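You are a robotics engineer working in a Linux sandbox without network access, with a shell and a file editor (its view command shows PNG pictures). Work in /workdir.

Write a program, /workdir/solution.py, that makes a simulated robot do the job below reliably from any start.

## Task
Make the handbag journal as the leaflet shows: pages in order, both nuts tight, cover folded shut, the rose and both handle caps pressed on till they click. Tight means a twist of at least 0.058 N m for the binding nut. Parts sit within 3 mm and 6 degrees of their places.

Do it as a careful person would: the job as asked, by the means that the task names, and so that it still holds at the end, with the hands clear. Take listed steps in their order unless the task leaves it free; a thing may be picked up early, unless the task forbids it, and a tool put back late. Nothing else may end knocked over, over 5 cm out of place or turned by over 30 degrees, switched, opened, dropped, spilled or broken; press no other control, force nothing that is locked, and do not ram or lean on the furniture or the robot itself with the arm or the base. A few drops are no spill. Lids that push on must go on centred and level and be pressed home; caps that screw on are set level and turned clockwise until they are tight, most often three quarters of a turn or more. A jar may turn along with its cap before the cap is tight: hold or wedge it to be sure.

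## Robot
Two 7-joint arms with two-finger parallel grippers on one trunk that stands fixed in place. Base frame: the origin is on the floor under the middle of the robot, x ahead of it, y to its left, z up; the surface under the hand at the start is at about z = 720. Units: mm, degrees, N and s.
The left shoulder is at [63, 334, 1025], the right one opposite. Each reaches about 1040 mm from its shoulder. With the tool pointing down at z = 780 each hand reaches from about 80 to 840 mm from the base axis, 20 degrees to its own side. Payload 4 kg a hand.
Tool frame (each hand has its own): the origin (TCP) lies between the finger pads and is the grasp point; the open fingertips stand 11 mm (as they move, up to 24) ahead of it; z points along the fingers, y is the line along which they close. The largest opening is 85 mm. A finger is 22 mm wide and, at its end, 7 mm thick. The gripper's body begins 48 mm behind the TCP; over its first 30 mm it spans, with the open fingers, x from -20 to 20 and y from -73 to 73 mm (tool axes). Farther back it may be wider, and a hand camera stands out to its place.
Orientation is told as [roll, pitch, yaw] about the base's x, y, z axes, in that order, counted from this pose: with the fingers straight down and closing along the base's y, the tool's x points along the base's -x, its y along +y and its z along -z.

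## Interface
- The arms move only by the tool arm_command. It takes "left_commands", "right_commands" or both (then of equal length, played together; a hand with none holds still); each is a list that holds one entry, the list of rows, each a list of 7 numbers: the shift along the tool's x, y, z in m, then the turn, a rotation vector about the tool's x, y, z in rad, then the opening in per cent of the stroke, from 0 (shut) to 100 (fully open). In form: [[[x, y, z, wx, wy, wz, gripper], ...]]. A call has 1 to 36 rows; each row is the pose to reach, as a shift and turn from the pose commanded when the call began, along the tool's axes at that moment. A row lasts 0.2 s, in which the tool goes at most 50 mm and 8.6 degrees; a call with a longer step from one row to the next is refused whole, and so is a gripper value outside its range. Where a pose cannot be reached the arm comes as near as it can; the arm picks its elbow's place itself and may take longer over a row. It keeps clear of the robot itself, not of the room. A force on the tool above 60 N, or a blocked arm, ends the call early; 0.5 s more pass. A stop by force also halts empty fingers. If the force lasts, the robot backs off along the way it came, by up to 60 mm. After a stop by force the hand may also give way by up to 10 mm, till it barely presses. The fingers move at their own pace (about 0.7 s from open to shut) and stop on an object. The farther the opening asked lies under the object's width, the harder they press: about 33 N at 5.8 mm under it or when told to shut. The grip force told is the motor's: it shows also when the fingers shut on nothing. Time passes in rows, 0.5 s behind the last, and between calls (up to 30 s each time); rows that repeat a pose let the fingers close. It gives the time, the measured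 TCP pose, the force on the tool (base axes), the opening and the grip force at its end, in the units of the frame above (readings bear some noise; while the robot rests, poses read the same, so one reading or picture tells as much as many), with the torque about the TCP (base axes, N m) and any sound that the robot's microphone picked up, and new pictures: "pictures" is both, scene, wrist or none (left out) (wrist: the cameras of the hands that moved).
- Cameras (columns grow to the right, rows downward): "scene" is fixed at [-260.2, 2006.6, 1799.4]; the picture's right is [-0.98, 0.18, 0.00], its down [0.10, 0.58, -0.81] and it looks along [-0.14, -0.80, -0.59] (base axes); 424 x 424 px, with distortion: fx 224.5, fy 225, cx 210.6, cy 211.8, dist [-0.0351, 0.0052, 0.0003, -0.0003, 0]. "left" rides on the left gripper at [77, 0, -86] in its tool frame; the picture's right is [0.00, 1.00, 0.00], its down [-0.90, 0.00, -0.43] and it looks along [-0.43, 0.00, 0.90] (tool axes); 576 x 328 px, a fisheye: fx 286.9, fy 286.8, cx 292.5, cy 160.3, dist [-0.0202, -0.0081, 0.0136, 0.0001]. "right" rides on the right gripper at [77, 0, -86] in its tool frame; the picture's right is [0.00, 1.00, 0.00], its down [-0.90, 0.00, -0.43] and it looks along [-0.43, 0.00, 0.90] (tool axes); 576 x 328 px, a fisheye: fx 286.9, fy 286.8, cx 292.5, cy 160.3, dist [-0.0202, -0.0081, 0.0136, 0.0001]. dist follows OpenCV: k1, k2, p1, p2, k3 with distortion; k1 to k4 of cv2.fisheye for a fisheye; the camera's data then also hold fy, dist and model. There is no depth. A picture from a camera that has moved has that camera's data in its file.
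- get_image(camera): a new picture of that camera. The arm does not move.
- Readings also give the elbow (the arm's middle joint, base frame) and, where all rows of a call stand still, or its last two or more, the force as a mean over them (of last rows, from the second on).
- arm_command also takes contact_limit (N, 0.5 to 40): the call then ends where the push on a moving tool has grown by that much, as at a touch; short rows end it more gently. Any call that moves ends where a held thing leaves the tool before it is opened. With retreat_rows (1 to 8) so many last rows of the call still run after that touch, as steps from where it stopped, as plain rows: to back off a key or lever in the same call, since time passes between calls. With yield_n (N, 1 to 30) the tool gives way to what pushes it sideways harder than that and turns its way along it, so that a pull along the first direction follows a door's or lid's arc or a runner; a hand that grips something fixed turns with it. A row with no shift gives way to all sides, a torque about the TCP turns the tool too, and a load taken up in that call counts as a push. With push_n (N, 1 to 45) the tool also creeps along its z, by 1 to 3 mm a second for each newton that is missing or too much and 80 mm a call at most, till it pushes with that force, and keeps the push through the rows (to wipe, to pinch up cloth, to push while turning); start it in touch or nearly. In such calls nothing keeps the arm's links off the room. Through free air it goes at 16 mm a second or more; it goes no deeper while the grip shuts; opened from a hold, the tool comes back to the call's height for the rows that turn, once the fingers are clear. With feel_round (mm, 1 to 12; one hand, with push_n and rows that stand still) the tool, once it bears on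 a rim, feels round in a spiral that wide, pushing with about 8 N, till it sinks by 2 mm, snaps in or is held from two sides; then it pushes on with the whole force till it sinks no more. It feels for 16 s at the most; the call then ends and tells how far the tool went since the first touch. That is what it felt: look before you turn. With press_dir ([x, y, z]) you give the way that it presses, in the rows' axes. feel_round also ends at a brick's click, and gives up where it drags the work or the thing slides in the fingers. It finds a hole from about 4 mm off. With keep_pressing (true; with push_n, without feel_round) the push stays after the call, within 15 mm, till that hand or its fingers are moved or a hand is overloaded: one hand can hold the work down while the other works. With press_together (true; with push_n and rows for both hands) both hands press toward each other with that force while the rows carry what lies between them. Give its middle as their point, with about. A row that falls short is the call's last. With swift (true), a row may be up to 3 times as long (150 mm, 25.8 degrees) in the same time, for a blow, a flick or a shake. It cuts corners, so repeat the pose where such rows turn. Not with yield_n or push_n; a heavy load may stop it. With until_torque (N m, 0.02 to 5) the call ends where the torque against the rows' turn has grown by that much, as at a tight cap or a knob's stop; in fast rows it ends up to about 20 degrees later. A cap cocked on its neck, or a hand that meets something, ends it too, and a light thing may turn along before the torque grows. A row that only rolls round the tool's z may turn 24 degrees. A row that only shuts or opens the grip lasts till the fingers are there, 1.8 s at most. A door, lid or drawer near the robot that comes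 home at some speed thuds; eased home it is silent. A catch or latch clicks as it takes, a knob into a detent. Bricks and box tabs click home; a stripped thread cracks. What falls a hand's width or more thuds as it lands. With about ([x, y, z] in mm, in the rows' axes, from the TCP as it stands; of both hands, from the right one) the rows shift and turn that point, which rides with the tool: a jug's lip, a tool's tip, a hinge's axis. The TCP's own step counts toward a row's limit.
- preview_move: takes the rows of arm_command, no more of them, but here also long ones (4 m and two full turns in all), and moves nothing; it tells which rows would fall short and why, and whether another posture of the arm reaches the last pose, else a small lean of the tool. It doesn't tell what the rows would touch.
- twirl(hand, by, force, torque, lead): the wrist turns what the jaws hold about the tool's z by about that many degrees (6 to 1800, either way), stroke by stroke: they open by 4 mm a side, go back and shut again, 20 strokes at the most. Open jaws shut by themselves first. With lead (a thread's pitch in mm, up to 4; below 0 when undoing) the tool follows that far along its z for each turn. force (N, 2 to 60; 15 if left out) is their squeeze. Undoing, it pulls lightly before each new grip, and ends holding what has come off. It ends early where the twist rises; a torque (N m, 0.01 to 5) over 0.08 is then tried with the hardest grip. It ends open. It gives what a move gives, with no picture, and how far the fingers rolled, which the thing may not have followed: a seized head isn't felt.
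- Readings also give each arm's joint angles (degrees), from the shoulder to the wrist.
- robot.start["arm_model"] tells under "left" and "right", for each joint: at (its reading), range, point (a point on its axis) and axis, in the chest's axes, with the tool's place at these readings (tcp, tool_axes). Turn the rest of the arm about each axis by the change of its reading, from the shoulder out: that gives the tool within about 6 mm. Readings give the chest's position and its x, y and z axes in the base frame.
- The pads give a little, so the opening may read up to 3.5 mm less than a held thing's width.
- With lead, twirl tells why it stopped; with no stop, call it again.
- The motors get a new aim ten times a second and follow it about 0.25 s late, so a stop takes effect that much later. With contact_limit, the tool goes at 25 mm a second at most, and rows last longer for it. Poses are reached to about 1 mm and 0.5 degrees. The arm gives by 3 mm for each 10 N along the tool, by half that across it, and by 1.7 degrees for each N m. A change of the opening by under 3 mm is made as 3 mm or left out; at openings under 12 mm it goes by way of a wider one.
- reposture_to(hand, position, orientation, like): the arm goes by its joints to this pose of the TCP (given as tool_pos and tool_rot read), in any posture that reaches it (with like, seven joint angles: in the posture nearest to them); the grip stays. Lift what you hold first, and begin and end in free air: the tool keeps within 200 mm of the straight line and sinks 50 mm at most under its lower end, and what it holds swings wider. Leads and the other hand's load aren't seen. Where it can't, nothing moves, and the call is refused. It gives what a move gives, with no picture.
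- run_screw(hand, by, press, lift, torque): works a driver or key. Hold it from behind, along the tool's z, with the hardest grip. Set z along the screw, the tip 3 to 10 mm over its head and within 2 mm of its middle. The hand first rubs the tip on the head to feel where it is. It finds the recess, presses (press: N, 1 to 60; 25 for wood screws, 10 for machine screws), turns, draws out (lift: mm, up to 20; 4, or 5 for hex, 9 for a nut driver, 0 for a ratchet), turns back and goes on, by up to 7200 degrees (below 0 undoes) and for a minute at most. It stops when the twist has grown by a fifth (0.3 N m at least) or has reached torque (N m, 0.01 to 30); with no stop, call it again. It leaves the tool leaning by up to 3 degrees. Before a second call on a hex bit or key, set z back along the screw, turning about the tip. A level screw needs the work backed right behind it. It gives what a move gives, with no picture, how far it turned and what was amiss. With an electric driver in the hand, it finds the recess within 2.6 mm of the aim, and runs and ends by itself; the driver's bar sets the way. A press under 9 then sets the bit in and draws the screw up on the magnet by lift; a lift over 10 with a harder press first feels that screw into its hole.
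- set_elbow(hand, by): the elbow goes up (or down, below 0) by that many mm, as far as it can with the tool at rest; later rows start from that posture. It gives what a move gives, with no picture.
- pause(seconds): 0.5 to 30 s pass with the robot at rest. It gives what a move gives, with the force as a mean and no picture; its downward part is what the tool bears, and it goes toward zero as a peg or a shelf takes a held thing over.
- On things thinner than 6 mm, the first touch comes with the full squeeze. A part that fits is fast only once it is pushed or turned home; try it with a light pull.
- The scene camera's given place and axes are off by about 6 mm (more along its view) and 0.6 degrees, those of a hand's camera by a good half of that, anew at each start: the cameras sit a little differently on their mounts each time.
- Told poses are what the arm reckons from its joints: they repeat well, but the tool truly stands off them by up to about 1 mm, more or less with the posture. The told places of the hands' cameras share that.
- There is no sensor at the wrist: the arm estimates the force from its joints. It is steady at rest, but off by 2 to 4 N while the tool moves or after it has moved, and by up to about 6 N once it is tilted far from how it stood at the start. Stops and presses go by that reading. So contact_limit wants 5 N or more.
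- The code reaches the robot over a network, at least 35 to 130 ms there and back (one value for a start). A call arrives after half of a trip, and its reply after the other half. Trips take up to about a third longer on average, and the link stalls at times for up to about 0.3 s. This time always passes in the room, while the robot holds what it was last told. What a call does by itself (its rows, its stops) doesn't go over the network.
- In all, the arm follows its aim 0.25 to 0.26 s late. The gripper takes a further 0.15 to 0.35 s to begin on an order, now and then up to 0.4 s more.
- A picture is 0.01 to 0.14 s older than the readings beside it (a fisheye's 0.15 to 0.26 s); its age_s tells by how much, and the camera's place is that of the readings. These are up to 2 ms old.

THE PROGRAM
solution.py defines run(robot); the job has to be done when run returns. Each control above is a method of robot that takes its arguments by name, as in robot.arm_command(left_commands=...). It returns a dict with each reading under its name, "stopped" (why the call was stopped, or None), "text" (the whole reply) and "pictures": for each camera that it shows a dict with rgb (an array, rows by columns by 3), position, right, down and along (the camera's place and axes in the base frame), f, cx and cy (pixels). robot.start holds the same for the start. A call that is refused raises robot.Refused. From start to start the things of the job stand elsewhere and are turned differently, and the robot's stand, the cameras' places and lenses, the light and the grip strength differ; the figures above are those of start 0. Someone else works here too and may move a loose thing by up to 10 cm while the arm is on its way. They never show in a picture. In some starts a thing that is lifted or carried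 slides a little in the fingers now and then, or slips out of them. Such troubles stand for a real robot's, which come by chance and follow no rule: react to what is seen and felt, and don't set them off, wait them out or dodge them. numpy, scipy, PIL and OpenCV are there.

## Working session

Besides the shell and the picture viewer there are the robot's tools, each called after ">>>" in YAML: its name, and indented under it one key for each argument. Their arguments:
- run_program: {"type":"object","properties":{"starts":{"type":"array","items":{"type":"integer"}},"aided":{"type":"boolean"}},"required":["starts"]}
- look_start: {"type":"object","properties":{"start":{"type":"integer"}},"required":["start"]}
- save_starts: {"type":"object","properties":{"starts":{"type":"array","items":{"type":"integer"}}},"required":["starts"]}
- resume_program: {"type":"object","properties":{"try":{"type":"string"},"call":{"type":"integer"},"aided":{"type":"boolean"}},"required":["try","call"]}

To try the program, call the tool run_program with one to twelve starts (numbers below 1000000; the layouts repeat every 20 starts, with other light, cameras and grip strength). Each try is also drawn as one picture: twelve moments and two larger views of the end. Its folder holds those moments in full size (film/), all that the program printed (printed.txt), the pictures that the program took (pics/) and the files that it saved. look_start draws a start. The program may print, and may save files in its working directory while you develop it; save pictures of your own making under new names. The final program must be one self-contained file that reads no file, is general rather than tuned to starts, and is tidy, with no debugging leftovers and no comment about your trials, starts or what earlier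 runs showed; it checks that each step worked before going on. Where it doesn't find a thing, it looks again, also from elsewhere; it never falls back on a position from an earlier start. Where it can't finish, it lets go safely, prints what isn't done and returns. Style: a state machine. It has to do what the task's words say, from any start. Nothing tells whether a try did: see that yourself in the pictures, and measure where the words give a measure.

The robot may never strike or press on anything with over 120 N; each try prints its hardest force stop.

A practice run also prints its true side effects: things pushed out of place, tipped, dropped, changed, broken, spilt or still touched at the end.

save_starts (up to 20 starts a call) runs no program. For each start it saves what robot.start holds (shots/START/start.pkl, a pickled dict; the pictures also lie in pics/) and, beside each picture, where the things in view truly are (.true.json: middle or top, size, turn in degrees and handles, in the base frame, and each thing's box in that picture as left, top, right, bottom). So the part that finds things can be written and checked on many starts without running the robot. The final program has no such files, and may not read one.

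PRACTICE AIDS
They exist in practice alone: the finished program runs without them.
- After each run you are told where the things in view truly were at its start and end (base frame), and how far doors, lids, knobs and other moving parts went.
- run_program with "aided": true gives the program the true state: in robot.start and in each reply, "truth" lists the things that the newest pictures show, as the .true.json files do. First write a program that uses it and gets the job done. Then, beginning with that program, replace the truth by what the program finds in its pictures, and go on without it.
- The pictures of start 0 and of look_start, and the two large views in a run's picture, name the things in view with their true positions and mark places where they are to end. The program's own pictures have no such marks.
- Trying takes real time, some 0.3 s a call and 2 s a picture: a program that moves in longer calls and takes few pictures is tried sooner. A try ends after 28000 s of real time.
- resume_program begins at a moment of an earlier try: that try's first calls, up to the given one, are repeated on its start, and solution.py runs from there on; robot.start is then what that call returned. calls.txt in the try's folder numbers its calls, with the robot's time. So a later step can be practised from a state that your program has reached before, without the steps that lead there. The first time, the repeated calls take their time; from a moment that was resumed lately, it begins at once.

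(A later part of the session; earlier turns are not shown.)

View /workdir/view/a.png

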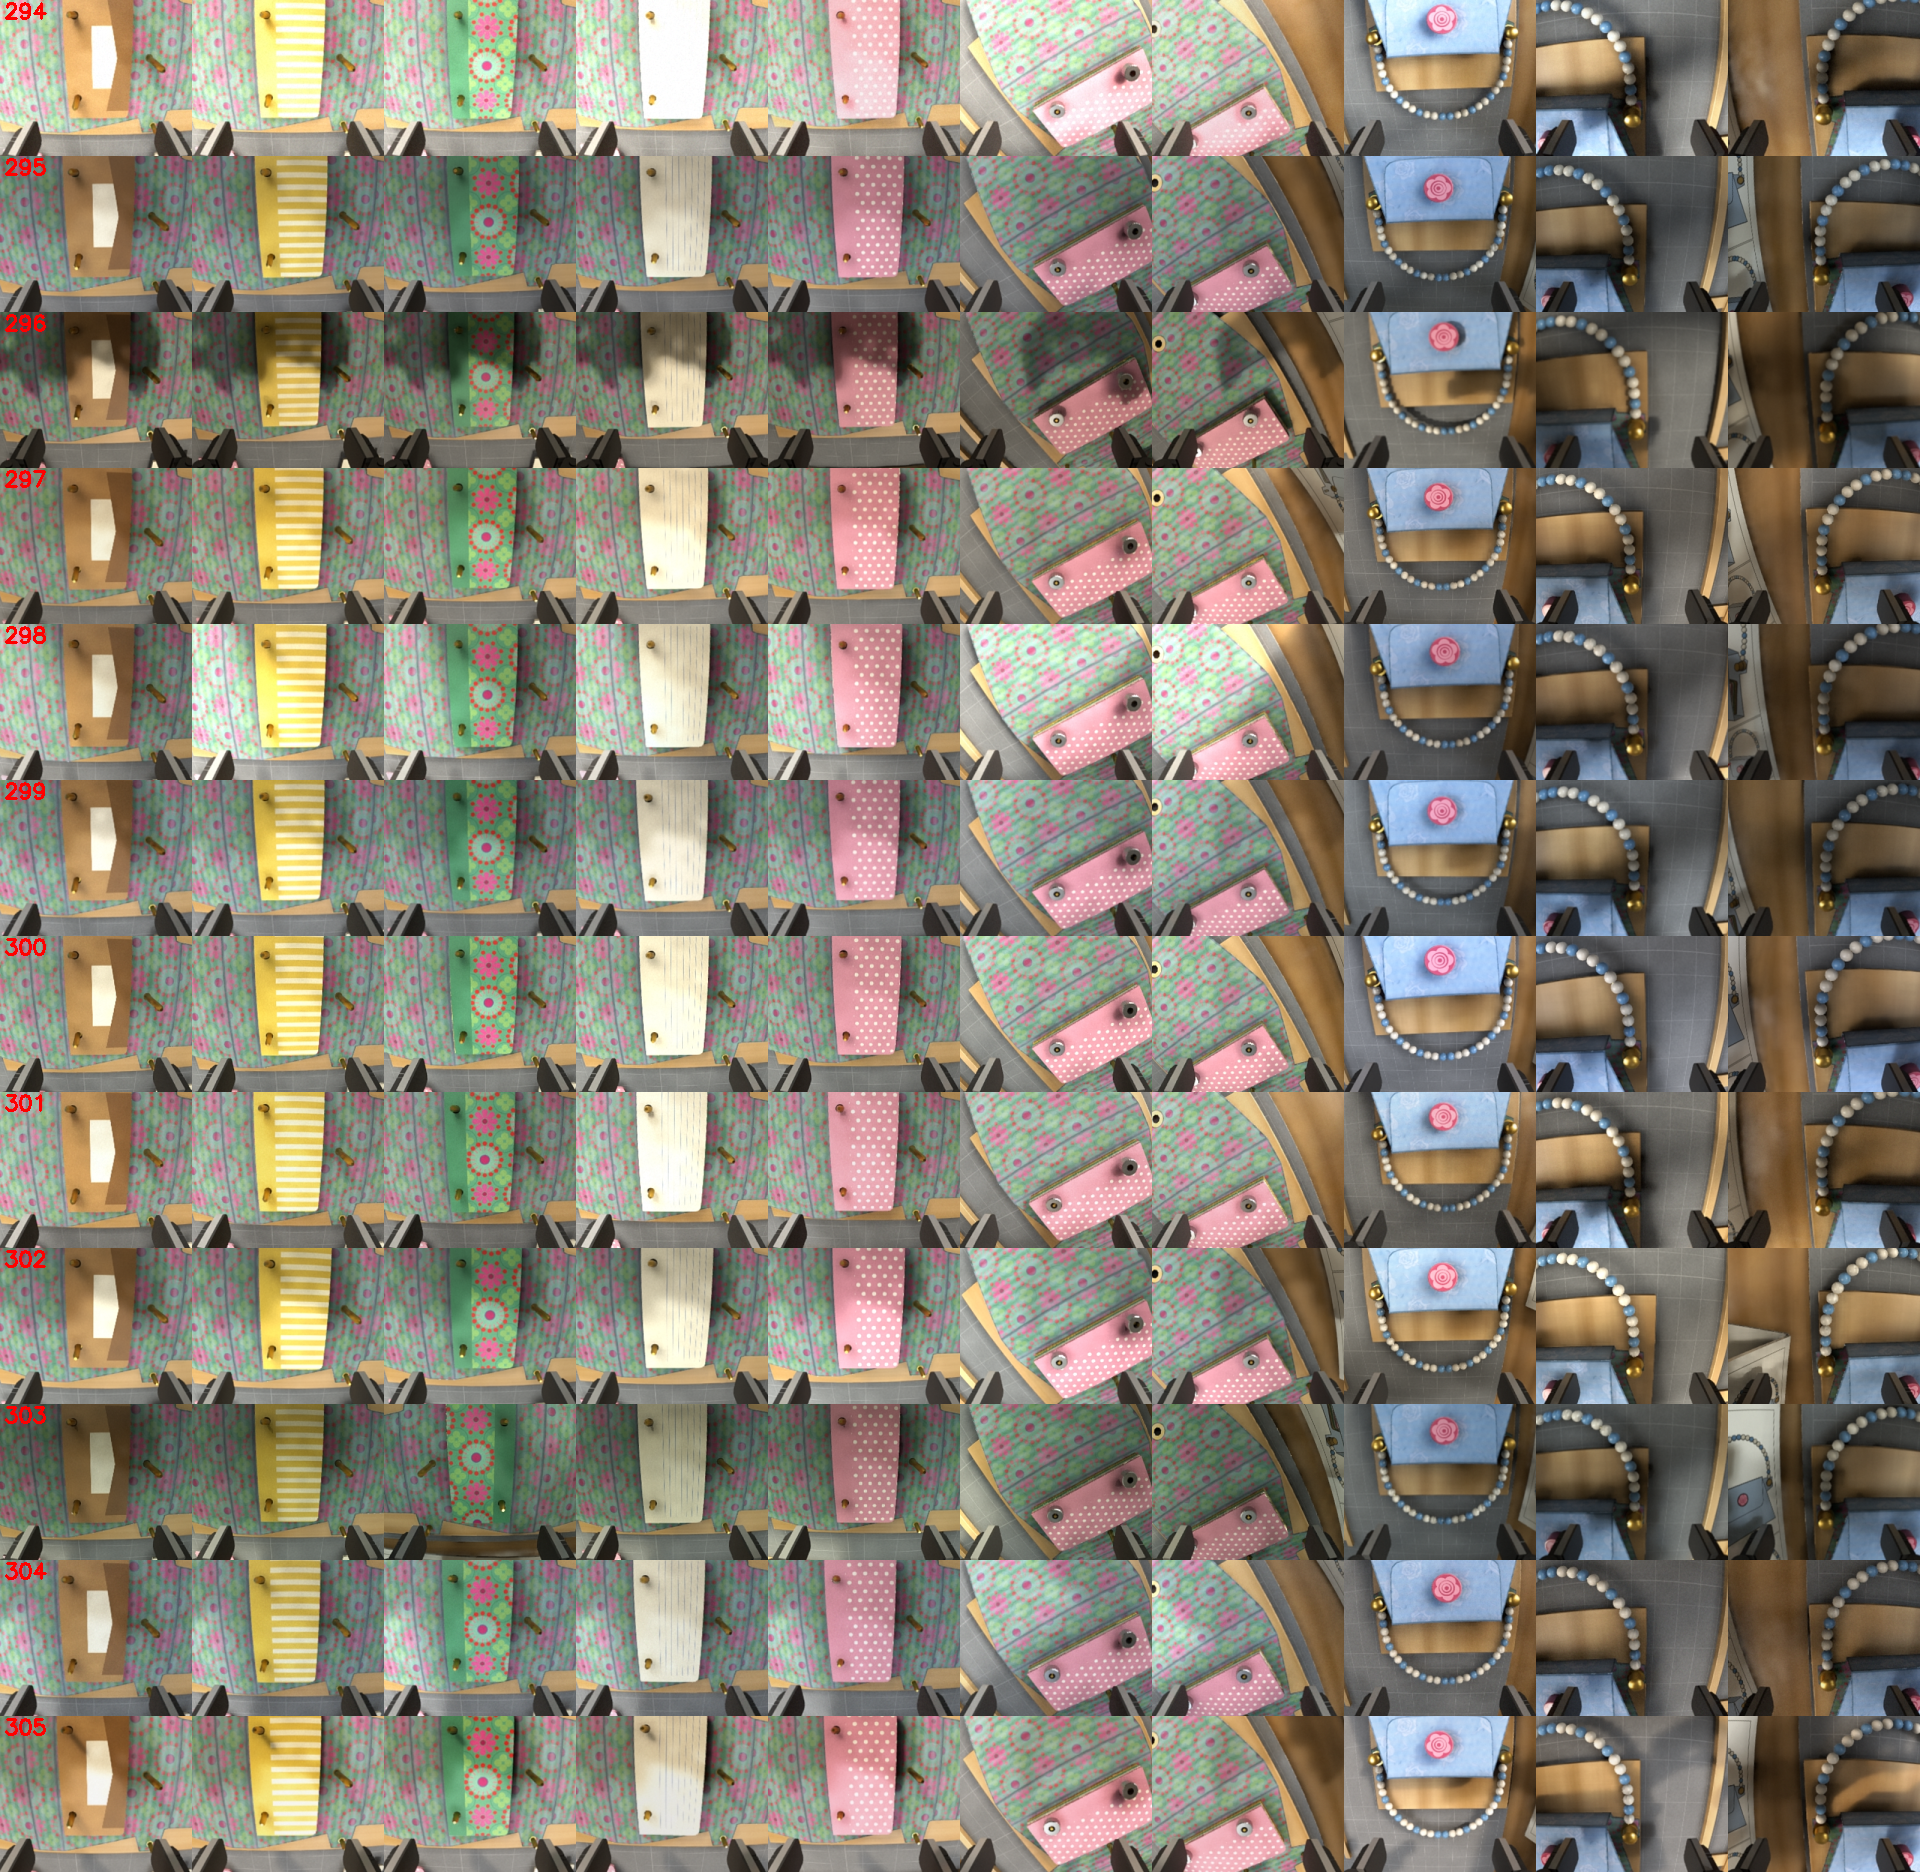

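```bash
cd /workdir && cmp solution.py clean_d.py && echo same && python -m py_compile solution.py && wc -l solution.py && grep -nE "open\(|pickle|truth|imread|imwrite|np\.load|np\.save" solution.py | head; python -c "
from PIL import Image
print(Image.open('view/a.png').size)"; ls
```

```text
same
2184 solution.py
1356:    def fit_open(self, view, guess, sigma=ANY_WAY):
1371:            cover = self.fit_open(view, cover) if score > (0.2 if self.creased else 0.33) else None
1395:        cover = fit_bag(view, guess, self.clasped, reach) if self.folded else self.fit_open(view, guess, ON_LEVEL)
1887:        self.cover = self.fit_open(view, self.cover)
1894:        held = self.fit_open(arm.view(), arm.load())
(1920, 1872)
__pycache__
ba.py
base.py
cal6.npy
cal6_0.npy
cal6_1.npy
cam.py
clean_a.py
clean_b.py
clean_c.py
clean_d.py
cover_ortho.png
data.py
dbg.py
dev.py
e1.py
e2.py
e3.py
e4.py
e5.py
e6.py
e7.py
ed.py
fake.py
fits.pkl
folds.py
leads.pkl
lg.sh
m1.py
m2.py
m3.py
mk.sh
mont.py
opt.py
opt_pages.py
opt_plain.py
opt_torture.py
pagecols.pkl
parts_db.py
pics
res.py
rl.py
runs
shots
solution.py
src
src_ctx10a
src_ctx11a
src_ctx11b
src_ctx13a
src_ctx14a
src_ctx14c
src_ctx3
src_ctx4
src_ctx5
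src_ctx6
src_ctx7
src_ctx8a
src_ctx9a
start0
sub.py
t.py
t1.py
t10.py
t2.py
t3.py
t4.py
t5.py
t6.py
t7.py
t8.py
t9.py
t_acc.py
t_cap238.py
t_caps.py
t_col.py
t_drops.py
t_flap.py
t_flap2.py
t_flap3.py
t_h.py
t_held.py
t_held2.py
t_held3.py
t_keep.py
t_leads.py
t_leads2.py
t_lev.py
t_pins.py
t_pins2.py
t_prop.py
t_prop2.py
t_reach.py
t_reg.py
t_ret.py
t_rose.py
t_rs.py
t_stack.py
tab.py
tr.py
view
x1.py
x2.py
```

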